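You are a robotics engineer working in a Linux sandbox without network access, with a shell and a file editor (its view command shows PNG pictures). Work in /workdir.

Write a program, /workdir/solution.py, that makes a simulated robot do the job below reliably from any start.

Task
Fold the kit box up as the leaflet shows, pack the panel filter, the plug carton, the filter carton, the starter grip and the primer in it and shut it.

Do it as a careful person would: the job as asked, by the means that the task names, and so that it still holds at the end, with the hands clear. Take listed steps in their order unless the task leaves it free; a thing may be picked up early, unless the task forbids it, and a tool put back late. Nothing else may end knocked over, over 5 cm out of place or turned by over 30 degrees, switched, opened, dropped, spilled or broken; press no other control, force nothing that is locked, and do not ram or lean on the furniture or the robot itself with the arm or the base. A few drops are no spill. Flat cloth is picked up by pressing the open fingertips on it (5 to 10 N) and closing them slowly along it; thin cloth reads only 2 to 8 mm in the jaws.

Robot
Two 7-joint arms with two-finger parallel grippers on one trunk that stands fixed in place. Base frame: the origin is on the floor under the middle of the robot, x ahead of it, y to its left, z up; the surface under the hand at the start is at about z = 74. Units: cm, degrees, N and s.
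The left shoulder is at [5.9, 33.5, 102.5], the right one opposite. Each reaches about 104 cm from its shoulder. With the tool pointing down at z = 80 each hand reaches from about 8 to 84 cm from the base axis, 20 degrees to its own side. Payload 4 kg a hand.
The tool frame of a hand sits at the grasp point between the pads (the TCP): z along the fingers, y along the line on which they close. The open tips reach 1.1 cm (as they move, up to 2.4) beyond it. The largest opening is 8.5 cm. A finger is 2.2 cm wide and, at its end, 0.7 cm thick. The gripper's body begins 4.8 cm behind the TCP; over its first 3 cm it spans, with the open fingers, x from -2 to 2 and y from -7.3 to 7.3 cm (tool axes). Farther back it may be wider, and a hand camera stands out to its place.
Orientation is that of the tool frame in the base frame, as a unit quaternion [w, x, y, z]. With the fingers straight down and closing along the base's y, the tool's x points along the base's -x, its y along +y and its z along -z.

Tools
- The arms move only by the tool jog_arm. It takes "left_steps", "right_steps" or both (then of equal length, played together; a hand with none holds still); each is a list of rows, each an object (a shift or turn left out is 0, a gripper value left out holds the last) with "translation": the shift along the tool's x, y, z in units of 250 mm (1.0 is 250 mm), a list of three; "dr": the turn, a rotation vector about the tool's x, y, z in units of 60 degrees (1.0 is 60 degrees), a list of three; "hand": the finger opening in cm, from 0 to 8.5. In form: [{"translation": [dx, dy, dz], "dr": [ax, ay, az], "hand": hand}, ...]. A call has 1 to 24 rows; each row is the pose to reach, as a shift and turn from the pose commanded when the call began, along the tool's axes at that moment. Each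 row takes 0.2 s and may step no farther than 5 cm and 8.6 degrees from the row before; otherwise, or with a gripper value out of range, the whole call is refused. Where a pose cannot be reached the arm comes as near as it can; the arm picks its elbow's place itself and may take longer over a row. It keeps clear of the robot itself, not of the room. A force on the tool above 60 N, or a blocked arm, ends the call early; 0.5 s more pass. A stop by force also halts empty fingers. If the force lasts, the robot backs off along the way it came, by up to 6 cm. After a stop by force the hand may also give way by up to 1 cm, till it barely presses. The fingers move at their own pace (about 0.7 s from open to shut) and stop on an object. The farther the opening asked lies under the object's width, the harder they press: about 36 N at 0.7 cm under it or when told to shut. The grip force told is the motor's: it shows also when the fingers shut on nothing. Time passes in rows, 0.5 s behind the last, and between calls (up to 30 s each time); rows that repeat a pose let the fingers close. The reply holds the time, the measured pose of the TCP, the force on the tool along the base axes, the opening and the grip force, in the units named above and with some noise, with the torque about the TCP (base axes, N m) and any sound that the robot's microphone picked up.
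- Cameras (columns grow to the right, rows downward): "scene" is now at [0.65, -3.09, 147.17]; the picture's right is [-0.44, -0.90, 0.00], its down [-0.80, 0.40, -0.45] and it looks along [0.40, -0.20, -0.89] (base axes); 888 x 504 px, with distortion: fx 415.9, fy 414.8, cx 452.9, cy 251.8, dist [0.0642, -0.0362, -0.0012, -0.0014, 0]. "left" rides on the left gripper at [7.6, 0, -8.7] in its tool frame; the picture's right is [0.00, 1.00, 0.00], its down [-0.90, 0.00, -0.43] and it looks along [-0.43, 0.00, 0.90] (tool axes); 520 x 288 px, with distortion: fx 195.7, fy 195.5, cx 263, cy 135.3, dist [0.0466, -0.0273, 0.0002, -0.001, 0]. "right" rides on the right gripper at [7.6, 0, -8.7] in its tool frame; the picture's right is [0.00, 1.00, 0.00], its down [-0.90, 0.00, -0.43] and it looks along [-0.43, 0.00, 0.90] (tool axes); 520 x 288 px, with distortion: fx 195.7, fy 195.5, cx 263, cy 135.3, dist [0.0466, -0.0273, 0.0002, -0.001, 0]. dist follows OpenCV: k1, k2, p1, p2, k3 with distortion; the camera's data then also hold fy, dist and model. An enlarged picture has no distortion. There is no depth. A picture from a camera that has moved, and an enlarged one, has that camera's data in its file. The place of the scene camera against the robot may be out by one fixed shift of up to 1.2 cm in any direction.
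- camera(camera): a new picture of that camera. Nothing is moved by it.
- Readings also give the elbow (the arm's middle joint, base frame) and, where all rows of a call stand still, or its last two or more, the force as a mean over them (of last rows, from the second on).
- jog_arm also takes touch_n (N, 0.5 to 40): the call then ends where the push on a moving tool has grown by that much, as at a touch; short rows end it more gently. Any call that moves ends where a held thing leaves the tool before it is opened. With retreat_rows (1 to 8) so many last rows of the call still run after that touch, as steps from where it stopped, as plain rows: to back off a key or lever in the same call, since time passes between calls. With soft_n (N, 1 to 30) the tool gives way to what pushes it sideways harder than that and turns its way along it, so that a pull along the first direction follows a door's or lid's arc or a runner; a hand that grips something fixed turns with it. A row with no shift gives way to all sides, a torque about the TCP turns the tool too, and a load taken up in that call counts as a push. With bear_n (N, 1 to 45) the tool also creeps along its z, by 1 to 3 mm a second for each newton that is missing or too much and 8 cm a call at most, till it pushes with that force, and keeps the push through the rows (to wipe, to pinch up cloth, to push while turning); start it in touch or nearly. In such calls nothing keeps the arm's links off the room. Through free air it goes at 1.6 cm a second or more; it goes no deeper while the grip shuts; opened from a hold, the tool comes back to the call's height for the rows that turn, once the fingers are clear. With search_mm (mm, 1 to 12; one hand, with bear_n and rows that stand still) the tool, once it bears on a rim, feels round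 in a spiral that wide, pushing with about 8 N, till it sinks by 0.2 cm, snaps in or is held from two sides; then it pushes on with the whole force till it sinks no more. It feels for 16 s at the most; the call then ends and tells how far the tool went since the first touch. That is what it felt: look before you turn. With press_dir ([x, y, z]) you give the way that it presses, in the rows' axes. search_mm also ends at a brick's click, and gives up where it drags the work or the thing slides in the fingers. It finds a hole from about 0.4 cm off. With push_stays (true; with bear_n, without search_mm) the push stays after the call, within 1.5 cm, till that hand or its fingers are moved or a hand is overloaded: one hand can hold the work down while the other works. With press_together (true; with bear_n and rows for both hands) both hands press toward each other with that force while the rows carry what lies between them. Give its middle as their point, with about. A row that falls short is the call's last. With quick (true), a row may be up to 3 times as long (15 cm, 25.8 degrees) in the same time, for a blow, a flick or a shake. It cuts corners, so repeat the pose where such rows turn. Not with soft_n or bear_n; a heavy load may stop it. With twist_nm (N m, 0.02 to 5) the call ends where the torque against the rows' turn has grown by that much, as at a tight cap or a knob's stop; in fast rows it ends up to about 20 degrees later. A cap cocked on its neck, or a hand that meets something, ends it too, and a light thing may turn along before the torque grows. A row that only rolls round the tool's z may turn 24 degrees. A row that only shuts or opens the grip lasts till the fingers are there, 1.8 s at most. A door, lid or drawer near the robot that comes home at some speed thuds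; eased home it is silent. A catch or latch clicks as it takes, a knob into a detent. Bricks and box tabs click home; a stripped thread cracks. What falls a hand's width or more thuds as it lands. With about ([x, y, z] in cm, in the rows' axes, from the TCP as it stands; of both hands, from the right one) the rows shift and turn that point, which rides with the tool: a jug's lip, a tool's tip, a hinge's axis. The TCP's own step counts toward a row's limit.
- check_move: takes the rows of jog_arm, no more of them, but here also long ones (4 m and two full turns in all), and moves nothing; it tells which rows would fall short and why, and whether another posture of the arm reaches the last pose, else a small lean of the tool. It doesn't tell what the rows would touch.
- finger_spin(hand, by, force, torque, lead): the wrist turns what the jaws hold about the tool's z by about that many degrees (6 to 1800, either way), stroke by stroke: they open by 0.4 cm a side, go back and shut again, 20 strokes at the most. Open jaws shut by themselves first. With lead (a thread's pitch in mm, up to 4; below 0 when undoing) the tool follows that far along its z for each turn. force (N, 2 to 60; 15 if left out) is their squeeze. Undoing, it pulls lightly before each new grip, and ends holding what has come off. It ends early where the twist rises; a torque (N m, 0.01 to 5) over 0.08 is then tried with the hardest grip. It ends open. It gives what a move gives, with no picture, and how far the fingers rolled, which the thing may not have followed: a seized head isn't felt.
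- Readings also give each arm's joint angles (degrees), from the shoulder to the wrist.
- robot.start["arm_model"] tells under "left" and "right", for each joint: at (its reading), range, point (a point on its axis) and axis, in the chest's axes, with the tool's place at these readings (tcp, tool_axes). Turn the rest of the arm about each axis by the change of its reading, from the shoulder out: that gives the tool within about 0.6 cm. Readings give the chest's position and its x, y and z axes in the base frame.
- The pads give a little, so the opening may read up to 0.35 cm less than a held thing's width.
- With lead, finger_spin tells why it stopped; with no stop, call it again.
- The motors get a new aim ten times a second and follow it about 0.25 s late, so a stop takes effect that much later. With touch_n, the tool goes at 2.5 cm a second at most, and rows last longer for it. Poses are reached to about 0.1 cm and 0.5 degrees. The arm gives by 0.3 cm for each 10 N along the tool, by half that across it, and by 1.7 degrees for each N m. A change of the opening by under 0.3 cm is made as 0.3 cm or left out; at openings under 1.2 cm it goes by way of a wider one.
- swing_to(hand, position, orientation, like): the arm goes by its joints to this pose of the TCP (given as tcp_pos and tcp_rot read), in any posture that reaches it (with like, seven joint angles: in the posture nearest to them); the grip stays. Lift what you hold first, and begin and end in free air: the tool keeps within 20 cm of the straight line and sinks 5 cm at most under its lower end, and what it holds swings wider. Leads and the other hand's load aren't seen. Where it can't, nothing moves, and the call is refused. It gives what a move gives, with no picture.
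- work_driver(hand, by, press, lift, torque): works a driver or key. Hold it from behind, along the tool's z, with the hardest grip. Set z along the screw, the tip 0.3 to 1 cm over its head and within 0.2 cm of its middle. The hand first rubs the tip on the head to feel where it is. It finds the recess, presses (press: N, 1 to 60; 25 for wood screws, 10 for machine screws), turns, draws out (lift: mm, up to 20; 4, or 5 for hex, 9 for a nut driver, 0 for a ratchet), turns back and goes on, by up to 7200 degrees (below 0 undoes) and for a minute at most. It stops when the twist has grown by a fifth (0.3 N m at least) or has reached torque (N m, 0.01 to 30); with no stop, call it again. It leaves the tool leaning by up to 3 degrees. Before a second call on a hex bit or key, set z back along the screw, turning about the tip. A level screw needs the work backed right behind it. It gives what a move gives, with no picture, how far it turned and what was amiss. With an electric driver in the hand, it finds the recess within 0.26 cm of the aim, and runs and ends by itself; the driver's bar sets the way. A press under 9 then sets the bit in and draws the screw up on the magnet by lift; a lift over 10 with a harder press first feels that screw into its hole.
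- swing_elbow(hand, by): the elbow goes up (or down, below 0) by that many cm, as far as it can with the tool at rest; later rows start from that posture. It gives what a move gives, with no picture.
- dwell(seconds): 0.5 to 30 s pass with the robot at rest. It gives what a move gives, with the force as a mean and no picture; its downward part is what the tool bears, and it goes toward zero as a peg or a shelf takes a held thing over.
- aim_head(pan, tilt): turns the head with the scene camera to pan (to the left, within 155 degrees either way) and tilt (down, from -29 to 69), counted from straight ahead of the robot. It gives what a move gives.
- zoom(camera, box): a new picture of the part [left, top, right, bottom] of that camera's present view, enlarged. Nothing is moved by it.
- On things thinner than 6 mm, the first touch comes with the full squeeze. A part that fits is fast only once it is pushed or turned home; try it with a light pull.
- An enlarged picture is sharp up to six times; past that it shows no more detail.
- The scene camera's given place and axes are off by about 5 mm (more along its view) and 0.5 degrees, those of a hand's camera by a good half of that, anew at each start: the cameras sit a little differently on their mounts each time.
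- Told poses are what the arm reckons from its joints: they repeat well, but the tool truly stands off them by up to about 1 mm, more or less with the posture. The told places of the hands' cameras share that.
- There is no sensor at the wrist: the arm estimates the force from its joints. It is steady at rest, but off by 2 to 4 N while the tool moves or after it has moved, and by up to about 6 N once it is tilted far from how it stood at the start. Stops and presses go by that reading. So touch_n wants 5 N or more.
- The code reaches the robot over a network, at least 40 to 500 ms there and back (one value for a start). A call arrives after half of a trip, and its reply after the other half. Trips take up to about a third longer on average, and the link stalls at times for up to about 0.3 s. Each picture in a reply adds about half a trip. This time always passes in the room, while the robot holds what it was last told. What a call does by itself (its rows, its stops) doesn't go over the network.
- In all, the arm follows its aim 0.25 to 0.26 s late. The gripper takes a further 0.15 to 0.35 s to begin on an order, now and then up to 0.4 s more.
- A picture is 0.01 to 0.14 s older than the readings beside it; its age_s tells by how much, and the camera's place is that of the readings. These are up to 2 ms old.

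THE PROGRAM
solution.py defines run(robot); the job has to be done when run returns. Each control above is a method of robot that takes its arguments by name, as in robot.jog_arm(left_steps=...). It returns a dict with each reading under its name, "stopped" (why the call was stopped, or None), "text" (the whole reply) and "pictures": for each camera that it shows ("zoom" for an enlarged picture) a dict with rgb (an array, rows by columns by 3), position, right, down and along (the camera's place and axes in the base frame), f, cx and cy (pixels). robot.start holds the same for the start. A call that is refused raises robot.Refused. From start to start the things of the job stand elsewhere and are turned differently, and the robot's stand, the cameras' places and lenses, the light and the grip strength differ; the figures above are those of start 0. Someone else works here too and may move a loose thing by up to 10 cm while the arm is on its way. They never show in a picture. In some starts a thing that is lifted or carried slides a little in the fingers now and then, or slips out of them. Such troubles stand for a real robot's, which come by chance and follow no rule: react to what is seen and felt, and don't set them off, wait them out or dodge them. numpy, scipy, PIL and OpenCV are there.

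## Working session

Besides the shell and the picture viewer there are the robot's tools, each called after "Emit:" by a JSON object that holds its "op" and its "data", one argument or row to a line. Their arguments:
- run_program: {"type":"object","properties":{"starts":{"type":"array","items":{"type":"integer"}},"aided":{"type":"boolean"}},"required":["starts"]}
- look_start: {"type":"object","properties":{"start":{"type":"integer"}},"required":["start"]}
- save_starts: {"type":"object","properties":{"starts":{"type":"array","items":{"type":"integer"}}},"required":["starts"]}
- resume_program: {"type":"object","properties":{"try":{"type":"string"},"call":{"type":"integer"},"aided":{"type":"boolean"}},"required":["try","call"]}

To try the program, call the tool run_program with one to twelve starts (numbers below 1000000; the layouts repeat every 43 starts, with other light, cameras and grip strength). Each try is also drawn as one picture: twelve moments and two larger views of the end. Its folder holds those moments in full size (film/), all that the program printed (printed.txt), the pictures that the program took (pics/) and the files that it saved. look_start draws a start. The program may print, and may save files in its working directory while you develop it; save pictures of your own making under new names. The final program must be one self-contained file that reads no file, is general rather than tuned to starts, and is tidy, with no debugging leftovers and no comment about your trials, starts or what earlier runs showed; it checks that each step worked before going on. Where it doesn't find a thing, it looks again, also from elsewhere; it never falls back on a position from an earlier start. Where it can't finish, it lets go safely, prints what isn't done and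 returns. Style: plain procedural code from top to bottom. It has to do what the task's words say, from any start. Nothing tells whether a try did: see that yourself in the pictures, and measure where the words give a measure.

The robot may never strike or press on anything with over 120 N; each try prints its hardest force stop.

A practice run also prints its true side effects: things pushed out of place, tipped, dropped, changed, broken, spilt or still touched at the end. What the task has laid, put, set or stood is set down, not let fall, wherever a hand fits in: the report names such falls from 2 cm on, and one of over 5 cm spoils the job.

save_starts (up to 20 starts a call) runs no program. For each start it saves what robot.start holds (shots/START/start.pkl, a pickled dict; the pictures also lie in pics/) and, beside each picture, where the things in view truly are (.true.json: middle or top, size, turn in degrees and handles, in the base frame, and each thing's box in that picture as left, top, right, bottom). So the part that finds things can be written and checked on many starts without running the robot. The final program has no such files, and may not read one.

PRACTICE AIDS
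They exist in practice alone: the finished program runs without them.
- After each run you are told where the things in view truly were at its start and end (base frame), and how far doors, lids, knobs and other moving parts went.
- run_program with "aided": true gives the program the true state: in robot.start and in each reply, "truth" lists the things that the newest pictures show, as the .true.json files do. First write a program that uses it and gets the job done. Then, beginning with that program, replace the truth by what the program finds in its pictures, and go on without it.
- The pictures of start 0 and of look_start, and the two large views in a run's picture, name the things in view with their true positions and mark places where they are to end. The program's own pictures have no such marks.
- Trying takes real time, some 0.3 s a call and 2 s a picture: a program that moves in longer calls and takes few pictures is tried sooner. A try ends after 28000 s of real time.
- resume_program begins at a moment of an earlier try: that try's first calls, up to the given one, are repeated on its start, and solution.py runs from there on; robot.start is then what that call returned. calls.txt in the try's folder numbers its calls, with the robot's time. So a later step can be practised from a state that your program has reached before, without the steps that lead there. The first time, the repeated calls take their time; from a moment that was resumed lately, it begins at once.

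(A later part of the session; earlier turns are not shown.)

```bash
cd /workdir && cat dev/f2_vis.py dev/f4_move.py
```

```text
# ---------------------------------------------------------------- pictures

def placed(picture, error):
    """The picture with its camera's place corrected by a mount error (shift and turn, own axes)."""
    axes = unit([picture['right'], picture['down'], picture['along']]).T
    return {**picture, 'eye': picture['position'] + axes @ error[:3],
            'axes': axes @ Rotation.from_rotvec(error[3:6], degrees=True).as_matrix()}


def prepared(picture, camera):
    """Add the camera's corrected place, what the arms hide, and the colours against the table's."""
    picture = {**placed(picture, known['mounts'][camera]), 'camera': camera}
    picture['hidden'] = hidden_by_arms(picture)
    logs = np.log(cv2.GaussianBlur(picture['rgb'].astype(np.float32), (0, 0), 0.7) + 4)
    if camera not in known['greys']:
        bench = at_height(around([(35, -45), (85, -45), (85, 45), (35, 45)], 2)[0], TABLE)
        seen = logs[(painted(picture, [bench]) > 0) & ~picture['hidden']]
        warmth = seen[:, 0] - seen[:, 2]
        known['greys'][camera] = np.median(seen[warmth < np.percentile(warmth, 15) + 0.2], 0)
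    logs = logs - known['greys'][camera]
    picture['warmth'] = logs[..., 0] - logs[..., 2]
    picture['green'] = logs[..., 1] - (logs[..., 0] + logs[..., 2]) / 2
    picture['light'] = logs.mean(-1)
    picture['card'] = np.clip((picture['warmth'] - 0.08) / 0.24, 0, 1) * (picture['warmth'] < 0.8)
    return picture


def project(picture, points):
    local = (np.asarray(points, float) - picture['eye']) @ picture['axes']
    depth = np.maximum(local[..., 2], 0.5)
    x, y = local[..., 0] / depth, local[..., 1] / depth
    if picture.get('dist') is not None:
        k1, k2, p1, p2, k3 = picture['dist']
        r2 = np.minimum(x * x + y * y, 2.6)
        gain = 1 + k1 * r2 + k2 * r2 ** 2 + k3 * r2 ** 3
        x, y = (x * gain + 2 * p1 * x * y + p2 * (r2 + 2 * x * x),
                y * gain + 2 * p2 * x * y + p1 * (r2 + 2 * y * y))
    return np.stack([picture['cx'] + picture['f'] * x, picture['cy'] + picture.get('fy', picture['f']) * y], -1)


def sample(layer, pixels, outside=0.0):
    return map_coordinates(np.asarray(layer, np.float32), [pixels[..., 1], pixels[..., 0]], order=1, cval=outside)


def painted(picture, polygons):
    """A mask of these polygons in space as the picture would show them."""
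    mask = np.zeros(picture['rgb'].shape[:2], np.uint8)
    for polygon in polygons:
        cv2.fillPoly(mask, [np.round(np.clip(project(picture, polygon), -4e3, 4e3) * 8).astype(np.int32)], 1, shift=3)
    return mask


def hidden_by_arms(picture):
    """A mask of the arms, each taken as a chain of balls."""
    mask = np.zeros(picture['rgb'].shape[:2], np.uint8)
    for hand in SIDE:
        tool, elbow = measured(hand), known['reading'][hand + '_elbow']
        balls = finger_balls(opening(hand))
        if picture['camera'] != hand:
            arm = np.vstack([balls_along(carry(tool, [0, 0, -31]), elbow, 7), balls_along(elbow, shoulder(hand), 7)])
            balls = np.vstack([balls, HAND_BALLS, np.column_stack([carry(np.linalg.inv(tool), arm[:, :3]), arm[:, 3]])])
        centres = carry(tool, balls[:, :3])
        depths = (centres - picture['eye']) @ picture['axes'][:, 2]
        for pixel, depth, radius in zip(project(picture, centres), depths, balls[:, 3] * 1.1 + 0.3):
            if depth > radius:
                cv2.circle(mask, tuple(int(v) for v in pixel), int(radius * picture['f'] / depth), 1, -1)
    return mask > 0


def look(camera):
    reply = note(known['robot'].camera(camera=camera))
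    known['views'][camera] = {key: value for key, value in reply['pictures'][camera].items() if key != 'rgb'}
    return prepared(reply['pictures'][camera], camera)


def look_closer(points):
    """An enlarged picture from the scene camera that holds these points."""
    view = known['views']['scene']
    pixels = project(placed(view, known['mounts']['scene']), points)
    middle = (pixels.max(0) + pixels.min(0)) / 2
    half = max(np.ptp(pixels[:, 0]) / 1.76, np.ptp(pixels[:, 1])) / 2 * np.array([1.76, 1])
    low, high = np.maximum(middle - half, 0), np.minimum(middle + half, known['scene size'])
    reply = note(known['robot'].zoom(camera='scene', box=[int(v) for v in (*low, *high)]))
    return prepared(reply['pictures']['zoom'], 'scene')


def top_view(picture, layer, xs, ys, z):
    """A layer of the picture laid out on the level plane z; rows run along x, columns along y."""
    grid = np.stack(np.broadcast_arrays(xs[:, None], ys[None, :], z), -1)
    return sample(layer, project(picture, grid))


# ---------------------------------------------------------------- finding the box

def box_faces(place, folds):
    frames = panel_frames(place, folds)
    faces = []
    for name, panel in PANELS.items():
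        low, high = (carry(frames[name], at_height(panel[3], z)) for z in (0, CARD))
        faces += [low, high] + [[low[i - 1], low[i], high[i], high[i - 1]] for i in range(len(low))]
    return faces


def card_votes(picture):
    return np.where(picture['hidden'], 0, 2 * picture['card'] - 1).astype(np.float32)


def search_box(picture, folds, yaws):
    """The place at which the box's shadow figure covers the most card and the least else."""
    step, half = 0.4, 90
    xs, ys = np.arange(-6, 116, step), np.arange(-76, 76, step)
    votes = top_view(picture, card_votes(picture), xs, ys, TABLE)
    around_here = known.get('box', (50, 0))
    best = (-np.inf, None)
    for yaw in yaws:
        figure = np.zeros((2 * half + 1, 2 * half + 1), np.uint8)
        for face in box_faces([*around_here[:2], yaw], folds):
            rays = np.array(face) - picture['eye']
            spots = picture['eye'] + rays * (TABLE - picture['eye'][2]) / rays[:, 2:]
            cv2.fillPoly(figure, [np.round((spots[:, :2] - around_here[:2]) / step + half)[:, ::-1].astype(np.int32)], 1)
        fringe = cv2.dilate(figure, np.ones((9, 9), np.uint8))
        scores = cv2.matchTemplate(votes, 2 * figure.astype(np.float32) - fringe, cv2.TM_CCORR)
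        i, j = np.unravel_index(scores.argmax(), scores.shape)
        if scores[i, j] > best[0]:
            best = (scores[i, j], np.array([xs[i + half], ys[j + half], yaw]))
    return best[1]


def edge_marks(picture, place, folds, span):
    """Pair the box's outer edges with the card's edges in the picture, up to span cm away.

    Gives the panels, the points on them, the pixels found, the edges' normals, and the share of
    the edges in view that was found.
    """
    frames = panel_frames(place, folds)
    figure = cv2.morphologyEx(painted(picture, box_faces(place, folds)), cv2.MORPH_CLOSE, np.ones((3, 3)))
    names, points, pixels, normals = [], [], [], []
    for name, (rim, directions) in RIMS.items():
        low, high = (project(picture, carry(frames[name], at_height(rim, z))) for z in (0, CARD))
        ahead = project(picture, carry(frames[name], at_height(rim + 0.1 * directions, 0))) - low
        for turn in (1, -1):
            normal = turn * unit(ahead[:, ::-1] * [1, -1] + 1e-9)
            upper = ((high - low) * normal).sum(1) > 0
            names += [name] * len(rim)
            points.append(at_height(rim, upper * CARD))
            pixels.append(np.where(upper[:, None], high, low))
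            normals.append(normal)
    names, points, pixels, normals = np.array(names), np.vstack(points), np.vstack(pixels), np.vstack(normals)
    scale = picture['f'] / np.linalg.norm(frames[None][:3, 3] - picture['eye'])
    steps = np.arange(-round(2 * span * scale) - 6, round(2 * span * scale) + 7) / 2
    lines = pixels[:, None] + steps[:, None] * normals[:, None]
    model = sample(figure, lines)
    outer = (model[:, steps >= 1.5].max(1) < 0.5) & (model[:, steps <= -1.5].min(1) > 0.5)
    outer &= sample(picture['hidden'], lines, 1).max(1) == 0
    card = sample(picture['card'], lines)
    offsets = (card.sum(1) - len(steps) / 2) / 2
    mismatch = np.abs(card - (steps < offsets[:, None])).sum(1) / 2
    found = outer & (card[:, :3].min(1) > 0.7) & (card[:, -3:].max(1) < 0.3) & (mismatch < 1.5 + 0.1 * span * scale)
    pixels = pixels + offsets[:, None] * normals
    return names[found], points[found], pixels[found], normals[found], found.sum() / max(outer.sum(), 1)


def edge_errors(picture, place, folds, marks):
    names, points, pixels, normals, _ = marks
    frames = panel_frames(place, folds)
    spots = np.zeros_like(points)
    for name in set(names):
        spots[names == name] = carry(frames[name], points[names == name])
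    return ((project(picture, spots) - pixels) * normals).sum(1)


def calibrate(pictures, place):
    """Fit the flat blank's place and the three cameras' mount errors to all these pictures at once."""
    cameras = list(known['mounts'])
    doubts = np.array([[0.8 if camera == 'scene' else 0.3] * 3 + [0.5 if camera == 'scene' else 0.3] * 3 + [1]
                       for camera in cameras])

    def corrected(values):
        errors = dict(zip(cameras, values[3:].reshape(doubts.shape)))
        return [(placed(p, errors[p['camera']]), errors[p['camera']][6]) for p in pictures]

    def misfit(values):
        return np.concatenate([edge_errors(p, values[:3], {}, m) + blur for (p, blur), m in zip(corrected(values), marks)]
                              + [values[3:] / doubts.ravel()])

    values = np.r_[place, np.zeros(doubts.size)]
    for span in (4, 3, 2, 1, 0.5, 0.4):
        marks = [edge_marks(p, values[:3], {}, span) for p, _ in corrected(values)]
        values = least_squares(misfit, values, loss='soft_l1').x
    if min(m[4] for m in marks) < 0.7 or np.median(np.abs(misfit(values))) > 0.6:
        raise RuntimeError('the pictures of the blank do not agree')
    known['box'] = values[:3]
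    known['mounts'] = dict(zip(cameras, values[3:].reshape(doubts.shape)[:, :6]))


def fit_box(picture, place, folds):
    """Refine the box's place; the folds that are not flat may give a little. Also tells how well it fits."""
    loose = [name for name, angle in folds.items() if angle]
    start = values = np.r_[place, [folds[name] for name in loose]]
    doubts = np.r_[1, 1, 4, np.full(len(loose), 1.5)]

    def bent(values):
        return {**folds, **dict(zip(loose, values[3:]))}

    def misfit(values):
        return np.append(edge_errors(picture, values[:3], bent(values), marks), (values - start) / doubts)

    for span in (1.5, 0.8, 0.4):
        marks = edge_marks(picture, values[:3], bent(values), span)
        values = least_squares(misfit, values, loss='soft_l1', x_scale=doubts, max_nfev=8).x
    return values[:3], marks[4] * min(1, len(marks[0]) / 40)


def fold_scores(picture, name, choices):
    """How well each choice of folds explains the card's outline and a panel's dark cut edges."""
    middle = carry(panel_frames(known['box'], known['folds'])[name], [*np.mean(PANELS[name][3], 0), 0])
    scale = picture['f'] / np.linalg.norm(middle - picture['eye'])
    size = 2 * round(0.35 * scale) + 1
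    cuts = cv2.morphologyEx(picture['light'].astype(np.float32), cv2.MORPH_BLACKHAT, np.ones((size, size)))
    cuts = cv2.GaussianBlur(np.minimum(cuts, 0.5) * ~picture['hidden'] * (picture['card'] > 0.5), (0, 0), 0.1 * scale)
    votes = card_votes(picture)
    scores = []
    for choice in choices:
        folds = {**known['folds'], **choice}
        rim = carry(panel_frames(known['box'], folds)[name], at_height(RIMS[name][0], CARD / 2))
        scores.append((votes * painted(picture, box_faces(known['box'], folds))).sum() / scale ** 2
                      + 2 * sample(cuts, project(picture, rim)).sum())
    return np.array(scores)


def fit_folds(pictures, name, choices):
    known['folds'].update(choices[sum(fold_scores(picture, name, choices) for picture in pictures).argmax()])
    return known['folds'][name]


def fold_angle(pictures, name, low, high):
    """How far a panel stands in these pictures; it is also remembered."""
    return fit_folds(pictures, name, [{name: angle} for angle in range(low, high + 1, 2)])


def box_points(margin=0.0):
    """Points all over the box, and as far round it as the margin."""
    frames = panel_frames(known['box'], known['folds'])
    points = np.vstack([carry(frames[name], at_height(between(rim.mean(0), rim[::skip], size), CARD / 2))
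                        for name, (rim, _) in RIMS.items() for size, skip in ((1, 1), (0.66, 3), (0.33, 6))])
    shifts = {(dx, dy, 0) for dx in (-margin, margin) for dy in (-margin, margin)}
    return np.vstack([points + shift for shift in shifts])


def locate_box():
    """Measure where the box is now. Gives the picture."""
    picture = look_closer(box_points(4))
    place, fit = fit_box(picture, known['box'], known['folds'])
    if fit < 0.5:
        known['box'] = search_box(look('scene'), known['folds'], known['box'][2] + np.arange(-45, 46, 3))
        picture = look_closer(box_points(4))
        place, fit = fit_box(picture, known['box'], known['folds'])
    if fit < 0.4:
        raise RuntimeError('the box is not seen as it should be')
    known['box'] = place
    return picture




# ---------------------------------------------------------------- moving the hands

def note(reply):
    if 'left_tcp_pos' in reply:
        known['reading'] = reply
        known['clicks'] += sum(line.count('click') for line in reply['text'].splitlines() if line.startswith('heard'))
    return reply


def measured(hand):
    w, x, y, z = known['reading'][hand + '_tcp_rot']
    return frame(known['reading'][hand + '_tcp_pos'], Rotation.from_quat([x, y, z, w]).as_matrix())


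def opening(hand):
    return float(np.clip(known['reading'][hand + '_grip_width'], 0, 8.5))


def squeeze(hand):
    return known['reading'][hand + '_finger_force']


def force(hand):
    """The force on a hand, along the box's axes."""
    return on_table(known['box'])[:3, :3].T @ known['reading'][hand + '_contact_force']


def fingertip(hand):
    """Where the middle between a hand's fingertips is, in the box frame."""
    return carry(np.linalg.inv(on_table(known['box'])) @ measured(hand), [0, 0, reach(opening(hand))])


def lean(right=0.0, back=0.0, camera=(0, 1, 0)):
    """Tool axes that point down and by these angles towards +X and +Y, with the camera on the given side."""
    z = unit([sin(right) / cos(right), sin(back) / cos(back), -1])
    x = unit(camera - z * (z @ camera))
    return np.column_stack([x, np.cross(z, x), z])


def tip(point, axes, width=0.0, place=None):
    """The TCP's pose that puts the fingertips at a point of the box frame (or of another place's frame)."""
    return on_table(known['box'] if place is None else place) @ frame(point - axes[:, 2] * reach(width), axes)


def rows_between(starts, goals, step, turn):
    """Poses from the starts to the goals, equally many for each hand and none too far from the last."""
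    shifts = {hand: goals[hand][:3, 3] - starts[hand][:3, 3] for hand in goals}
    turns = {hand: Rotation.from_matrix(starts[hand][:3, :3].T @ goals[hand][:3, :3]).as_rotvec() for hand in goals}
    count = max(int(np.ceil(max(np.linalg.norm(shifts[hand]) / step, np.degrees(np.linalg.norm(turns[hand])) / turn,
                                0.5) - 1e-6)) for hand in goals)
    return [{hand: frame(starts[hand][:3, 3] + shifts[hand] * t,
                         starts[hand][:3, :3] @ Rotation.from_rotvec(turns[hand] * t).as_matrix()) for hand in goals}
            for t in np.arange(1, count + 1) / count]


def jog_row(start, pose, width):
    change = np.linalg.inv(start) @ pose
    row = {'translation': (change[:3, 3] / 25).tolist(),
           'dr': (Rotation.from_matrix(change[:3, :3]).as_rotvec(degrees=True) / 60).tolist()}
    return row if width is None else {**row, 'hand': float(width)}


def move_both(paths, step=3.0, turn=8.0, hold=0, **options):
    """Move hands along their paths: lists of poses or of (pose, opening). Tells whether a touch ended it."""
    aims = known['aims']
    rows, last = [], dict(aims)
    for i in range(max(len(path) for path in paths.values())):
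        stops = {hand: path[min(i, len(path) - 1)] for hand, path in paths.items()}
        stops = {hand: stop if isinstance(stop, tuple) else (stop, None) for hand, stop in stops.items()}
        goals = {hand: stop[0] for hand, stop in stops.items()}
        rows += [{hand: (row[hand], stops[hand][1]) for hand in row} for row in rows_between(last, goals, step, turn)]
        last = goals
    rows += rows[-1:] * hold
    for first in range(0, len(rows), 24):
        batch = rows[first:first + 24]
        steps = {hand + '_steps': [jog_row(aims[hand], *row[hand]) for row in batch] for hand in paths}
        reply = note(known['robot'].jog_arm(**steps, **options))
        aims.update({hand: batch[-1][hand][0] for hand in paths})
        if reply['stopped'] or 'out of reach' in reply['text']:
            resting = {hand: [aims[hand]] for hand in SIDE if hand not in paths}
            aims.update({hand: measured(hand) for hand in (SIDE if reply['stopped'] else paths)})
            lost = re.search(r'row (\d+).*left the tool', reply['text'])
            if lost and not known['carried']:
                # Only card has slid off a finger: the other hand presses again, and the move goes on.
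                if resting:
                    move_both(resting, step=0.6, hold=1)
                rest = rows[min(first + int(lost[1]), len(rows) - 1):]
                return move_both({hand: [row[hand] for row in rest] for hand in paths}, step, turn, **options)
            if lost or (reply['stopped'] and 'touch_n' in options):
                return True
            raise RuntimeError(reply['stopped'] or 'a pose is out of reach')
    return False


def move(hand, path, **options):
    return move_both({hand: path}, **options)


def grip(hand, width, hold=1):
    move(hand, [(known['aims'][hand], width)], hold=hold)


def heading(hand, axes):
    """The camera's side in the base frame: 0 towards the robot, 90 inward, 180 away, 270 outward."""
    x = axes[:, 0] - axes[2, 0] / (axes[2, 2] - 1) * (axes[:, 2] - [0, 0, 1])
    return (SIDE[hand] * (180 - np.degrees(np.arctan2(x[1], x[0]))) + 35) % 360 - 35


def headed(hand, angle, z=(0, 0, -1)):
    """Tool axes along z with the camera at this heading."""
    z = unit(z)
    x = np.array([-cos(angle), SIDE[hand] * sin(angle), 0])
    x = x - (x @ z) / (1 - z[2]) * (z - [0, 0, 1])
    return np.column_stack([x, np.cross(z, x), z])


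def clearance(things, pose, width):
    balls = np.vstack([finger_balls(width), HAND_BALLS])
    return (things.query(carry(pose, balls[:, :3]), distance_upper_bound=12)[0] - balls[:, 3]).min()


def off_leaflet(poses):
    """The first of these poses in which a hand keeps well off the leaflet, else the one that keeps farthest off."""
    leaflet = cKDTree(known['leaflet'])
    return max(poses, key=lambda pose: min(6, clearance(leaflet, pose, 8.5)))


def headroom(pose, things):
    """How far a hand in this pose has to rise to pass over these points."""
    balls = np.vstack([finger_balls(0), finger_balls(8.5), HAND_BALLS])
    centres, radii = carry(pose, balls[:, :3]), balls[:, 3:] + 1.5
    below = cdist(centres[:, :2], things[:, :2]) < radii
    return np.max(below * (things[:, 2] + radii - centres[:, 2:]), initial=0)


def flight(hand, goal, height=9):
    """A path up to at least this height above the table, across and over the box, and down to the goal.

    The hand turns the way that does not wind the wrist up, at the end that is farther from the leaflet.
    """
    start = known['aims'][hand]
    ends = np.array([[*pose[:2, 3], max(pose[2, 3], TABLE + height)] for pose in (start, goal)])
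    first, last = (heading(hand, pose[:3, :3]) for pose in (start, goal))
    room = cKDTree(known['leaflet']).query(ends)[0]
    turning = [0, 1] if room.min() > 18 else [0.5, 1] if room[0] < room[1] else [0, 0.5]
    count = max(2, int(np.linalg.norm(ends[1] - ends[0]) / 4) + 1, int(abs(last - first) / 7.5) + 1)
    path = []
    for t in np.arange(count + 1) / count:
        u = np.interp(t, turning, [0, 1])
        path.append(frame(between(*ends, t), headed(hand, between(first, last, u), between(start[:3, 2], goal[:3, 2], u))))
    things = box_points()[::2] if 'box' in known else np.zeros((0, 3))
    rises = maximum_filter1d([headroom(pose, things) for pose in path], 3)
    return [raised(pose, rise) for pose, rise in zip(path, rises)] + [goal]


def travel(hand, goal, width=None, height=9, hold=1):
    """Take a hand through free air to a pose; later moves are reckoned from where it has truly come to rest."""
    path = flight(hand, goal, height)
    move(hand, path[:1] + [(pose, width) for pose in path[1:]], step=4.5, hold=hold)
    known['aims'][hand] = measured(hand)


def beside_box(hand):
    axes = headed(hand, np.clip(heading(hand, known['aims'][hand][:3, :3]), 90, 250))
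    place = carry(on_table(known['box']), [SIDE[hand] * 24, -6, 18])
    return off_leaflet([frame(place - [nearer, 0, 0], axes) for nearer in range(0, 21, 4)])


def beside_table(hand):
    axes = headed(hand, np.clip(heading(hand, known['aims'][hand][:3, :3]), 90, 180))
    return off_leaflet([frame([x, -53 * SIDE[hand], TABLE + 21], axes) for x in (41, 37, 33)])


def unwind(hand):
    """Swing an arm beside the table into its usual posture: elbow up and a little out, wrist mid-way."""
    pose = frame([38, -53 * SIDE[hand], TABLE + 26], headed(hand, 135))
    x, y, z, w = Rotation.from_matrix(pose[:3, :3]).as_quat()
    note(known['robot'].swing_to(hand=hand, position=pose[:3, 3].tolist(), orientation=[w, x, y, z], like=USUAL_JOINTS))
    known['aims'][hand] = measured(hand)


def park(*hands, where=beside_box):
    """Lift these hands off the work and take them out of the way and out of the picture."""
    move_both({hand: flight(hand, where(hand), 11) for hand in hands}, step=4.5, hold=1)
    for hand in hands:
        known['aims'][hand] = measured(hand)
        known['holding'].pop(hand, None)


def stow(*hands):
    """Park these hands beside the table, and bring an arm that has got twisted back to its usual posture."""
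    park(*hands, where=beside_table)
    for hand in hands:
        joints = known['reading'][hand + '_joint angles']
        if abs(joints[2]) > 65 or abs(joints[4]) > 60 or joints[5] < 15:
            unwind(hand)


def lower(hand, goal):
    """Go down the last stretch to a pose that should be free; stop and rise again if it is not."""
    start = known['aims'][hand]
    if move(hand, [goal], step=0.5, hold=1, touch_n=9):
        move(hand, [start])
        raise RuntimeError('something is in the way of the %s hand' % hand)
```

```bash
cd /workdir && cat dev/f3_parts.py dev/f5_pack.py; cat dev/dbg.py; cat dev/c2.py; cat mk; cat sm; cat lg
```

```text
# ---------------------------------------------------------------- finding the parts and the leaflet

def in_box(place):
    """A place on the table, told in the box frame."""
    return np.append(carry(np.linalg.inv(on_table(known['box'])), [*place[:2], TABLE])[:2], place[2] - known['box'][2])


def floor_under(place):
    """How far above the table a thing rests at this place."""
    x, y, _ = in_box(place)
    return CARD if abs(x) < 9.5 and abs(y) < 7 else 0.0


def ray_hits(picture, pixels, z):
    """Where the rays through these pixels meet the level plane z."""
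    lens = np.array([[picture['f'], 0, picture['cx']], [0, picture.get('fy', picture['f']), picture['cy']], [0, 0, 1]])
    dist = np.array(picture['dist'] if picture.get('dist') is not None else np.zeros(5), float)
    flat = cv2.undistortPoints(np.asarray(pixels, float).reshape(-1, 1, 2), lens, dist)[:, 0]
    rays = at_height(flat, 1) @ picture['axes'].T
    return picture['eye'] + rays * (z - picture['eye'][2]) / np.minimum(rays[:, 2:], -0.05)


def block(x0, x1, y0, y1, z0, z1, bevel=0.0):
    corners = np.array([(x, y, z) for x in (x0, x1) for y in (y0, y1) for z in (z0, z1)])
    inward = bevel * np.sign(corners.mean(0) - corners)
    return np.vstack([corners + inward * keep for keep in 1 - np.eye(3)])


def part_pieces(name):
    """The coloured shape of a part, as convex pieces about the middle of its foot."""
    length, width, height = PARTS[name]
    if name == 'primer':
        return [np.array([(r * cos(a), r * sin(a), z) for a in range(0, 360, 20)
                          for r, z in ((1.15, 0.3), (1.15, 1.05), (1.0, 1.6), (0.6, 2.02), (0, 2.15))])]
    if name == 'starter grip':
        return [block(-3.4, 3.4, -0.2, 1.6, 0, height, 0.3), block(-0.75, 0.75, -1.6, 0, 0.1, height - 0.1, 0.3)]
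    return [block(-length / 2, length / 2, -width / 2, width / 2, 0, height)]


def close_to(mask, size):
    """The pixels on and round the solid patches of a mask."""
    solid = cv2.morphologyEx(mask.astype(np.uint8), cv2.MORPH_OPEN, np.ones((3, 3)))
    return cv2.dilate(solid, np.ones((size, size))) > 0


def part_masks(picture, name):
    """Where the picture has a part's colour, judged more and less strictly."""
    warmth, green, light = picture['warmth'], picture['green'], picture['light']
    red = (warmth > 0.5) & (green < -0.27 * warmth) & (green < -0.2)
    orange = [(warmth > least) & (green < -0.03) & ~close_to(red, 7) for least in (0.62, 0.45, 0.3)]
    if name == 'primer':
        return [red]
    if name == 'plug carton':
        return [(warmth < -least) & (green < 0.2) for least in (0.4, 0.22)]
    if name == 'filter carton':
        return [(green > least) & (warmth < 0.3) for least in (0.3, 0.17)]
    if name == 'starter grip':
        in_filter = binary_fill_holes(cv2.dilate(orange[0].astype(np.uint8), np.ones((3, 3))))
        grey = (np.abs(warmth) < 0.22) & (np.abs(green) < 0.15) & ~in_filter
        tops = [grey & (light < most) for most in (-0.2, -0.42, -0.65)]
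        card_tinted = close_to(tops[0], 9) & (warmth > 0.2) & ~in_filter
        return tops + [tops[0] | (card_tinted & (light < most)) for most in (-0.6, -0.8, -1.05)]
    return orange


def fit_part(picture, name, contour, z):
    """The place that gives a part this outline in the picture, and how well the two overlap."""
    pieces = part_pieces(name)
    corners = np.vstack(pieces)
    directions = np.array([(cos(a), sin(a)) for a in range(0, 360, 10)]).T
    extents = (contour @ directions).max(0)

    def seen(points, place):
        return project(picture, carry(on_table(place), points) + [0, 0, z])

    def errors(values):
        return np.append((seen(corners, values) @ directions).max(0) + values[3] - extents, values[3])

    spots = ray_hits(picture, contour, TABLE + z + PARTS[name][2] / 2)[:, :2]
    fits = [least_squares(errors, [*spots.mean(0), yaw, 0], x_scale=[1, 1, 10, 1], max_nfev=15)
            for yaw in range(0, {'primer': 1, 'starter grip': 360}.get(name, 180), 45)]
    place = min(fits, key=lambda fit: fit.cost).x[:3]
    blob, model = np.zeros((2, *picture['light'].shape), np.uint8)
    cv2.fillPoly(blob, [contour if name == 'starter grip' else cv2.convexHull(contour)], 1)
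    for piece in pieces:
        cv2.fillPoly(model, [cv2.convexHull(np.round(seen(piece, place)).astype(np.int32))], 1)
    return place, (blob & model).sum() / (blob | model).sum()


def outlines(picture, name):
    """The outlines of the patches that have a part's colour and are in full view."""
    blind = cv2.dilate(picture['hidden'].astype(np.uint8), np.ones((3, 3)), borderValue=1)
    for mask in part_masks(picture, name):
        mask = (mask & ~picture['hidden']).astype(np.uint8)
        if name in ('starter grip', 'primer'):
            mask = cv2.morphologyEx(mask, cv2.MORPH_OPEN, np.ones((3, 3)))
        mask = cv2.morphologyEx(mask, cv2.MORPH_CLOSE, np.ones((5, 5)))
        for contour in cv2.findContours(mask, cv2.RETR_LIST, cv2.CHAIN_APPROX_NONE)[0]:
            if len(contour) >= 16 and blind[contour[:, 0, 1], contour[:, 0, 0]].mean() < 0.05:
                yield contour[:, 0]


def find_part(picture, name):
    """The place (x, y, yaw) of a part that lies in full view on the table or in the box, or None."""
    length, width, height = PARTS[name]
    last_seen = known['parts'].get(name, np.zeros(3))
    best = (None, 0.72)
    for contour in outlines(picture, name):
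        spots = ray_hits(picture, contour, TABLE + height / 2)[:, :2]
        area = cv2.contourArea(cv2.convexHull(spots.astype(np.float32)))
        x, y = spots.mean(0)
        if 0.3 < area / (length * width) < 3.5 and known['edge'] - 1 < x < 100 and abs(y) < 70:
            place, overlap = fit_part(picture, name, contour, floor_under([x, y, 0]))
            expected = np.linalg.norm(place[:2] - last_seen[:2]) < 2
            best = max(best, (place, overlap + 0.08 * expected), key=lambda fit: fit[1])
    return best[0]


def find_leaflet(picture):
    """Points on the standing leaflet, raised from the line on which its white face meets the table."""
    xs, ys = np.arange(30, 110, 0.5), np.arange(-65, 65, 0.5)
    white = (picture['light'] > 0.25) & (np.abs(picture['warmth']) < 0.25) & ~picture['hidden']
    mask = (top_view(picture, white, xs, ys, TABLE) > 0.5).astype(np.uint8)
    mask = binary_fill_holes(cv2.morphologyEx(mask, cv2.MORPH_CLOSE, np.ones((7, 7)))).astype(np.uint8)
    mask = cv2.morphologyEx(mask, cv2.MORPH_OPEN, np.ones((3, 3)))
    points = [np.array([[200.0, 0, TABLE]])]
    for contour in cv2.findContours(mask, cv2.RETR_EXTERNAL, cv2.CHAIN_APPROX_NONE)[0]:
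        hull = cv2.approxPolyDP(cv2.convexHull(contour), 2, True)[:, 0]
        if cv2.contourArea(hull) < 600:
            continue
        corners = np.column_stack([xs[hull[:, 1]], ys[hull[:, 0]]])
        for a, b in zip(corners, np.roll(corners, -1, 0)):
            inward = unit((b - a)[::-1] * [1, -1])
            inward *= np.sign(inward @ (corners.mean(0) - a))
            if inward[0] > 0.7 and np.linalg.norm(b - a) > 10:
                points += [at_height(np.linspace(a, b, 25) + depth * inward, TABLE + min(29, 4.3 * depth, 2.3 * (20 - depth)))
                           for depth in np.r_[0:7:0.4, 7:20:0.8]]
    return np.vstack(points)


def find_table_edge(picture):
    """How far ahead the table begins: the farthest step up in brightness in front of the work."""
    xs = np.arange(15, 42, 0.25)
    table = np.where(picture['card'] > 0.3, 0, picture['light'])
    light = np.median(top_view(picture, table, xs, np.arange(-35.0, 35), TABLE), 1)
    steps = np.flatnonzero(light[3:] - light[:-3] > 0.25)
    return xs[steps.max() + 1] if len(steps) else xs[0]


# ---------------------------------------------------------------- handling the parts

def look_for_parts(names):
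    """Find these parts with the scene camera, turning the head and then asking the hands' cameras if need be."""
    stow(*SIDE)
    missing = list(names)
    for pan in (0, 30, -30):
        if pan:
            note(known['robot'].aim_head(pan=known['pan'] + pan, tilt=60))
        picture = look('scene')
        for name in list(missing):
            place = find_part(picture, name)
            if place is not None:
                known['parts'][name] = place
                missing.remove(name)
        if not missing:
            break
    if pan:
        note(known['robot'].aim_head(pan=known['pan'], tilt=55))
        look('scene')
    for hand, x, y in ((hand, x, y) for hand in SIDE for x, y in ((known['box'][0], known['box'][1] - 7 * SIDE[hand]),
                                                                   (52, -22 * SIDE[hand]))):
        if missing:
            travel(hand, frame([x, y, TABLE + 22], headed(hand, 270)), 8.5, height=22)
            missing = [name for name in missing if name not in spot_parts(hand, missing)]
            stow(hand)
    if missing:
        raise RuntimeError('not found: ' + ', '.join(missing))


def spot_parts(hand, names):
    """Note the places of those of the parts that this hand's camera shows whole. Gives their names."""
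    picture = look(hand)
    seen = []
    for name in names:
        place = find_part(picture, name)
        if place is not None:
            known['parts'][name] = place
            seen.append(name)
    return seen


def part_points(name, place=None):
    """Points on the top and on the sides of a part."""
    place = known['parts'][name] if place is None else place
    length, width, height = PARTS[name]
    outline = around(mirrored([(length / 2, -width / 2), (length / 2, width / 2)]), 0.4)[0]
    if name == 'primer':
        outline = 1.3 * unit(outline)
    points = np.vstack([at_height(outline * size, z) for size, z in ((1, 1), (1, height), (0.5, height))])
    return carry(on_table(place), points + [0, 0, floor_under(place)])


def obstacles(but):
    return cKDTree(np.vstack([box_points(), known['leaflet']]
                             + [part_points(name) for name in known['parts'] if name != but]))


def wrist_strain(hand, wrist):
    """By how much a place of the wrist lies too far from the shoulder, too near it or too far across the chest."""
    distance = np.linalg.norm(wrist - shoulder(hand))
    across = SIDE[hand] * wrist[1] - max(0.0, wrist[0] - 26)
    return max(0.0, distance - 71.7, 26.5 - distance, across / 2)


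def strain(hand, pose):
    """By how much a pose lies outside what the arm reaches with ease."""
    wrist = carry(pose, [0, 0, -31])
    x, y, _ = wrist - shoulder(hand)
    last_joint = 183 - SIDE[hand] * np.degrees(np.arctan2(y, x)) - heading(hand, pose[:3, :3])
    return max(wrist_strain(hand, wrist), (abs(last_joint) - 145) / 5)


def plan_grasp(name, lengthwise=False):
    """The best way to take a part from above: (hand, pose, its width there, opening), or None if it is hemmed in."""
    place = known['parts'][name]
    things = obstacles(name)
    turns = range(0, 360, 30 if name == 'primer' else 90 if lengthwise else 180)
    shifts = (0,) if name in ('primer', 'starter grip') else (0, 1, -1, 2, -2)
    choices = []
    for turn, shift, pitch, slack in ((t, s, p, k) for t in turns for s in shifts for p in (0, 15, -15) for k in (1.8, 0.8)):
        width = 2.3 if name == 'primer' else PARTS[name][turn % 180 == 0]
        height = floor_under(place) + (0.55 if name == 'primer' else 0.7) + 1.1 * abs(sin(pitch))
        axes = rot([0, 0, 1], turn) @ lean(pitch, 0, (1, 0, 0))
        pose = tip([shift * (turn % 180 == 0), 0, height], axes, width, place)
        wide = min(8.5, width + slack)
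        room = min(clearance(things, raised(pose, up), wide) for up in (0, 3, 7))
        for hand in SIDE:
            side = heading(hand, pose[:3, :3])
            if room > -0.05 and side < 300:
                cost = (3 * max(0, 0.6 - room) + 0.4 * abs(shift) + abs(pitch) / 12 + (slack < 1) + 0.2 * width
                        + max(0, abs(side - 135) - 90) / 50 + 0.02 * SIDE[hand] * place[1]
                        + 2 * max(strain(hand, pose), strain(hand, raised(pose, 8))))
                choices.append((cost, hand, pose, width, wide))
    return min(choices, key=lambda choice: choice[0])[1:] if choices else None


def in_hand(hand, name, held):
    """Whether the hand's camera shows the part between the fingers."""
    picture = look(hand)
    shape = np.vstack([carry(measured(hand) @ held, piece) for piece in part_pieces(name)])
    mask = np.zeros(picture['light'].shape, np.uint8)
    cv2.fillPoly(mask, [cv2.convexHull(np.round(project(picture, shape)).astype(np.int32))], 1)
    return part_masks(picture, name)[0][mask > 0].mean() > 0.12 and squeeze(hand) > 2


def pick(name, lengthwise=False):
    """Take a part and lift it a little. Gives the hand and the part's frame in the tool's."""
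    hovering = None
    for _ in range(5):
        plan = plan_grasp(name, lengthwise)
        if plan is None:
            if lengthwise:
                raise RuntimeError('there is no room for the fingers round the ' + name)
            others = [other for other in known['parts'] if other != name]
            gaps = [cKDTree(part_points(other)).query(part_points(name))[0].min() for other in others]
            nearest = others[int(np.argmin(gaps))]
            set_aside(nearest if min(gaps) < 2.5 and nearest not in known['packed'] else name)
            hovering = None
            continue
        hand, pose, width, wide = plan
        above = raised(pose, 8)
        if hovering == hand and np.linalg.norm(known['aims'][hand][:3, 3] - above[:3, 3]) < 2.5:
            break
        if hovering == OTHER[hand] or np.linalg.norm(known['aims'][OTHER[hand]][:2, 3] - pose[:2, 3]) < 30:
            stow(OTHER[hand])
        travel(hand, above, 8.5, hold=1)
        hovering = hand
        if name not in spot_parts(hand, [other for other in PARTS if other not in known['packed']]):
            look_for_parts([name])
            hovering = None
    else:
        raise RuntimeError('the %s does not stay where it is seen' % name)
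    travel(hand, above, wide, hold=2)
    move(hand, [raised(pose, 2.6)])
    lower(hand, pose)
    for under in (0.25, 0.55, 0.85, 1.15):
        grip(hand, width - under, hold=2)
        if squeeze(hand) >= 5:
            break
    place = known['parts'].pop(name)
    yaw = np.degrees(np.arctan2(pose[1, 0], pose[0, 0]))
    held = np.linalg.inv(pose) @ raised(on_table([*place[:2], yaw if name == 'primer' else place[2]]), floor_under(place))
    known['carried'] = (hand, name, held)
    move(hand, [raised(pose, 2.9)], step=1, hold=1)
    if not in_hand(hand, name, held):
        raise RuntimeError('the %s is not in the hand' % name)
    return hand, held


def carry_to(hand, name, held, pose):
    """Carry a part to above this pose: low over the table, round the raised lid and just over the walls."""
    box = on_table(known['box'])
    start = known['aims'][hand]
    x, y, _ = carry(np.linalg.inv(box), start[:3, 3])
    side = np.sign(x) * max(abs(x), 20)
    path = [frame(carry(box, [side, back, 0]), start[:3, :3]) for back in (y, 5)] if y > 8 and floor_under(pose[:3, 3]) else []
    known['aims'][hand] = path[-1] if path else start
    path = [start] + path + flight(hand, pose, 0)[:-1]
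    known['aims'][hand] = start
    over = -(start[:3, :3] @ held[:3, 3])[2]
    for i, stop in enumerate(path):
        outside = np.maximum(np.abs(in_box(stop[:3, 3])[:2]) - [9.8, 7.3], 0)
        walls = 6.1 if known['folds'].get('left side') else 2.9
        path[i] = frame([*stop[:2, 3], TABLE + over + np.interp(np.linalg.norm(outside), [7, 11], [walls, 2.9])], stop[:3, :3])
    if move(hand, path, hold=1) or squeeze(hand) < 2:
        raise RuntimeError('the %s slipped out of the hand' % name)


def put(hand, name, held, place):
    """Set the held part down at a place (or half a turn round) and take the hand up off it."""
    poses = [raised(on_table(place + [0, 0, turn]), floor_under(place)) @ np.linalg.inv(held) for turn in (0, 180)]
    things = obstacles(name)
    pose = min(poses, key=lambda pose: abs(heading(hand, pose[:3, :3]) - 150) / 100 + strain(hand, pose)
               - 3 * min(0.2, clearance(things, pose, opening(hand) + 0.5)))
    carry_to(hand, name, held, pose)
    move(hand, [raised(pose, 3)], step=1.5, hold=1)
    move(hand, [raised(pose, -0.1)], step=0.4, hold=1, touch_n=7)
    short = measured(hand)[2, 3] - pose[2, 3]
    if short > 1.4:
        raise RuntimeError('the %s rests on something' % name)
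    grip(hand, min(8.5, opening(hand) + 0.7), hold=2)
    known['carried'] = None
    known['parts'][name] = place
    move(hand, [raised(pose, 3), raised(pose, 7), (raised(pose, 11), 8.5)], step=1.5, hold=3)


def free_place(name, near, taken):
    """The nearest place on the bare table that leaves room round a part."""
    things = cKDTree(np.vstack([taken, box_points()[:, :2], known['leaflet'][:, :2]]
                               + [part_points(other)[:, :2] for other in known['parts'] if other != name]))
    places = np.array([(x, y) for x in np.arange(max(known['edge'] + 8, 34), 66, 2) for y in np.arange(-44, 45, 2)])
    costs = np.linalg.norm(places - near[:2], axis=1) + 10 * np.maximum(0, 9 - things.query(places)[0])
    costs += [100 * (floor_under([*place, 0]) > 0) for place in places]
    return np.append(places[costs.argmin()], near[2])


def set_aside(name, taken=np.zeros((0, 2))):
    place = free_place(name, known['parts'][name], taken)
    hand, held = pick(name, lengthwise=True)
    put(hand, name, held, place)
    spot_parts(hand, [name])
    stow(hand)


def slot_of(name):
    x, y, direction = SLOTS[name]
    return np.append(carry(on_table(known['box']), [x, y, 0])[:2], known['box'][2] + direction)


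def well_packed(name):
    """Whether a part lies near its slot and clear of where the wings and the flap go in."""
    x, y, _ = carry(np.linalg.inv(on_table(known['box'])), part_points(name)).T
    near = np.linalg.norm(known['parts'][name][:2] - slot_of(name)[:2]) < 1.2
    return near and np.abs(x).max() < 8.4 and -5.5 < y.min() and y.max() < 5.7


def pack(name):
    if name not in known['parts']:
        look_for_parts([name])
    hand, held = pick(name)
    locate_box()
    put(hand, name, held, slot_of(name))
    if name not in spot_parts(hand, [name]):
        del known['parts'][name]
    park(hand)
    if name not in known['parts'] or not well_packed(name):
        raise RuntimeError('the %s does not lie in its place' % name)
    known['packed'].append(name)


# ================= development harness (not part of the final program)
import pickle, copy, time, base64, sys
RESUME = None
STOP = None
TRIES = 4
DBG = {'n': 0, 'snaps': {}, 'truth': {}, 'fresh': {}, 'k': 0, 'log': open('log.txt', 'w'), 'jlog': open('joints.txt', 'w')}
def dlog(*a): print(DBG['n'], *a, file=DBG['log'], flush=True)
def r1(v, d=1): return np.round(np.asarray(v, float), d).tolist()
def short(n): return ''.join(w[0] for w in n.split())
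def snap(): return copy.deepcopy({k: v for k, v in known.items() if k not in ('robot', 'reading')})
class Proxy:
    def __init__(s, robot): s.r = robot; s.start = robot.start; s.Refused = robot.Refused
    def __getattr__(s, k):
        def f(**kw):
            DBG['snaps'][DBG['n']] = pickle.dumps({a: b for a, b in snap().items() if a != 'leaflet'}); DBG['n'] += 1
            r = getattr(s.r, k)(**kw)
            if r.get('pictures'):
                DBG['fresh'] = {t['name']: t for t in r.get('truth') or []}; DBG['truth'].update(DBG['fresh'])
            ex = [l for l in r['text'].split('\n') if l.startswith(('stopped', 'heard')) or 'out of reach' in l]
            if ex: dlog('  TXT', ' / '.join(ex)[:260])
            if k == 'swing_to' or k == 'jog_arm' and 'box' not in known: print(DBG['n'], k, *[f"{h[0]} {r1(r[h + '_tcp_pos'], 0)} j{r1(r[h + '_joint angles'], 0)} e{r1(r[h + '_elbow'], 0)}" for h in SIDE], file=DBG['jlog'], flush=True)
            if k == 'jog_arm' and 'box' in known:
                known['reading'] = r; st = [f.name for f in __import__('traceback').extract_stack()]
                who = [x for x in st if x not in ('f', 'move', 'move_both', 'w', '<module>')][-2:]
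                print(DBG['n'], '/'.join(who), *[f"{h[0]} {r1(r[h + '_tcp_pos'], 0)} h{heading(h, measured(h)[:3, :3]):.0f} j{r1(r[h + '_joint angles'], 0)} e{r1(r[h + '_elbow'], 0)}" for h in SIDE if h + '_steps' in kw], file=DBG['jlog'], flush=True)
                dlog('   .', '/'.join(who), *[f"{h[0]}{r1(fingertip(h))} F{r1(force(h), 0)} w{r[h + '_grip_width']}/{r[h + '_finger_force']:.0f}" for h in SIDE if h + '_steps' in kw or h in known['holding'] or 'press_tabs_home' in who])
            return r
        return f
def tfolds(): return {n[8:].replace('left lid wing', 'left wing').replace('right lid wing', 'right wing').replace('lid flap', 'flap'): t['now'] for n, t in DBG['fresh'].items() if 'now' in t}
def keep(tag, picture, **more):
    DBG['k'] += 1; name = f"v{DBG['n']:03d}_{DBG['k']}_{tag}"
    raw = {k: v for k, v in picture.items() if k not in ('rgb', 'warmth', 'green', 'light', 'card', 'hidden')}
    pickle.dump(dict(picture=raw, png=cv2.imencode('.png', picture['rgb'])[1], known={a: b for a, b in snap().items() if a != 'leaflet'},
                     reading={k: v for k, v in known['reading'].items() if k.startswith(('left_', 'right_'))}, truth=DBG['fresh'], **more), open(name + '.pkl', 'wb'))
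def wrap(name, after):
    g = globals()[name]
    def w(*a, **k):
        r = g(*a, **k); after(r, *a, **k); return r
    globals()[name] = w
def _loc(pic):
    b = DBG['fresh'].get('kit box'); o = f"LOC {r1(known['box'])}"
    if b:
        c = carry(panel_frames(known['box'], known['folds'])['floor'], [0, 0, .15])
        o += f" err{r1(c - b['centre'])} yaw{known['box'][2] - b['yaw']:.1f} | " + ' '.join(f"{short(n)}={a:.0f}" for n, a in tfolds().items() if abs(a) > 1.5)
    dlog(o)
wrap('locate_box', _loc)
wrap('fit_box', lambda r, p, place, folds: (keep('fit', p, place=place), dlog(f'   fit {r[1]:.2f}') if r[1] < 0.8 else 0))
DBG['each'] = []
wrap('fold_scores', lambda r, p, n, angles: (DBG['each'].append(f"{p['camera']}:{list(angles[r.argmax()].values())}"), keep('ang', p, name=n, angles=angles)))
wrap('fit_folds', lambda r, ps, n, c: (dlog(f"ANG {n} {r} true {tfolds().get(n)}", *DBG['each']), DBG['each'].clear()))
def _part(r, p, n, z=0):
    t = DBG['fresh'].get(n)
    if DBG.get('lastpic') != DBG['n']: DBG['lastpic'] = DBG['n']; keep('parts', p)
    if r is None:
        if t and p['camera'] == 'scene': dlog('PART', n, 'missed in scene')
        elif t and np.linalg.norm(np.array(t['centre'][:2]) - measured(p['camera'])[:2, 3]) < 6: dlog('PART', n, 'missed under hand')
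    elif t:
        e = np.linalg.norm(r[:2] - t['centre'][:2]); a = 0 if n == 'primer' else (r[2] - t['yaw'] + 90) % 180 - 90
        if e > 0.25 or abs(a) > 2.5: dlog(f"PART {n} {p['camera']} err {e:.2f} {a:.1f} tilt {t['tilt']}")
wrap('find_part', _part)
wrap("choose_place", lambda r, st, b: dlog('PLACE', r1(known['box']), '->', r1(r[0]), [str(x) for x in r[1]], 'edge', known['edge']))
wrap('plan_grasp', lambda r, n, l=False: dlog('GRASP', n, r and (r[0], r1(r[1][:3, 3]), round(heading(r[0], r[1][:3, :3])), r1(r[1][:3, 2], 2), r[2], r[3])))
wrap('in_hand', lambda r, h, n, held: dlog('HELD', n, r, *(lambda t: [r1(carry(np.linalg.inv(measured(h)), t['centre']) - carry(held, [0, 0, PARTS[n][2] / 2])), t['tilt']] if t else [])(DBG['fresh'].get(n))))
wrap('well_packed', lambda r, n: dlog('PACKED', n, r, r1(in_box(known['parts'][n]))))
wrap('calibrate', lambda r, p, pl: dlog('CAL', {c: r1(v, 2) for c, v in known['mounts'].items()}))
_print = print
def print(*a, **k):
    if 'file' not in k: _print(DBG['n'], *a); dlog('PRINT', *a)
    else: _print(*a, **k)
def run(robot):
    p = Proxy(robot); begin(p); first = 0
    def step_of(i, what, step):
        def s():
            DBG['tries'] = DBG.get('tries', {}); DBG['tries'][i] = DBG['tries'].get(i, 0) + 1
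            if DBG['tries'][i] > TRIES: raise SystemExit
            dlog('=== STEP', i, what, f"t={known['reading'].get('t', 0):.0f}"); known['step'] = i; step()
        return what, s
    try:
        if RESUME:
            if 'left_tcp_pos' not in robot.start: known['reading'] = robot.dwell(seconds=0.5); DBG['n'] += 1
            known.update(RESUME['known']); DBG['n'] += RESUME['n']; first = RESUME['step']
        if 'custom' in globals(): custom()
        else: work_through([step_of(i, *s) for i, s in enumerate(STEPS)][first:STOP])
    except SystemExit: print('stopped by harness')
    finally:
        DBG['snaps'][DBG['n']] = pickle.dumps({a: b for a, b in snap().items() if a != 'leaflet'})
        pickle.dump({'snaps': DBG['snaps'], 'leaflet': known['leaflet']}, open('states.pkl', 'wb')); print(f"end t={known['reading'].get('t', 0):.0f}")
def probe(tag=''):
    look('scene'); t=tfolds()
    look_closer(box_points(0)); t={**t,**tfolds()}
    dlog('PROBE',tag,' '.join(f"{short(n)}={a:.0f}" for n,a in t.items() if n in('front wall','wall top','inner wall') or 'front ear' in n or 'side' in n),'clicks',known['clicks'])
def custom():
    hand = 'left' if 'right' in known['holding'] else 'right'
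    roll_front_wall(hand); probe('rolled')
    press_tabs_home(OTHER[hand]); probe('pressed')
#!/usr/bin/env python3
# ./mk final | ./mk [from=RUN_START:CALL:STEP] [stop=N] [tries=N] [with=dev/x.py]
import sys,pickle,glob,base64,py_compile
o=dict(a.split('=') if '=' in a else (a,1) for a in sys.argv[1:])
s=''.join(open(f).read() for f in sorted(glob.glob('/workdir/dev/f[0-9]_*.py')))
if 'final' not in o:
    d=open('/workdir/dev/dbg.py').read()
    if 'from' in o:
        r,n,k=o['from'].split(':'); st=pickle.load(open(glob.glob(f'/workdir/runs/{r}/**/states.pkl',recursive=True)[0],'rb'))
        kn=pickle.loads(st['snaps'][int(n)]); kn['leaflet']=st['leaflet']
        d=d.replace('RESUME = None',f"RESUME={{'n':{n},'step':{k},'known':pickle.loads(base64.b64decode({base64.b64encode(pickle.dumps(kn))!r}))}}")
    if 'stop' in o: d=d.replace('STOP = None',f"STOP = {o['stop']}")
    if 'tries' in o: d=d.replace('TRIES = 4',f"TRIES = {o['tries']}")
    s+=d+(open(o['with']).read() if 'with' in o else '')
open('/workdir/solution.py','w').write(s); py_compile.compile('/workdir/solution.py',doraise=True)
#!/bin/bash
# short digest of runs: troubles, placements, odd stops
for d in /workdir/runs/$1*; do echo "## $(basename $d)"; grep -E "PRINT|PLACE|TXT|False|missed" $d/log.txt | grep -v "heard: click, click\|force on the tool changed" | cut -c1-170 | sed 's/\.0\b//g; s/; the commanded pose.*//'; done
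#!/bin/bash
# ./lg RUN [all]: show a run's log
f=$(ls -d /workdir/runs/$1*|head -1)/log.txt
if [ "$2" = all ]; then cut -c1-230 $f | sed 's/\.0\b//g'; elif [ -n "$2" ]; then awk -v a=$2 -v b=${3:-9999} '$1>=a && $1<=b' $f | cut -c1-230 | sed 's/\.0\b//g'; else grep -v '   \. ' $f | cut -c1-230| sed 's/\.0\b//g'; fi
```

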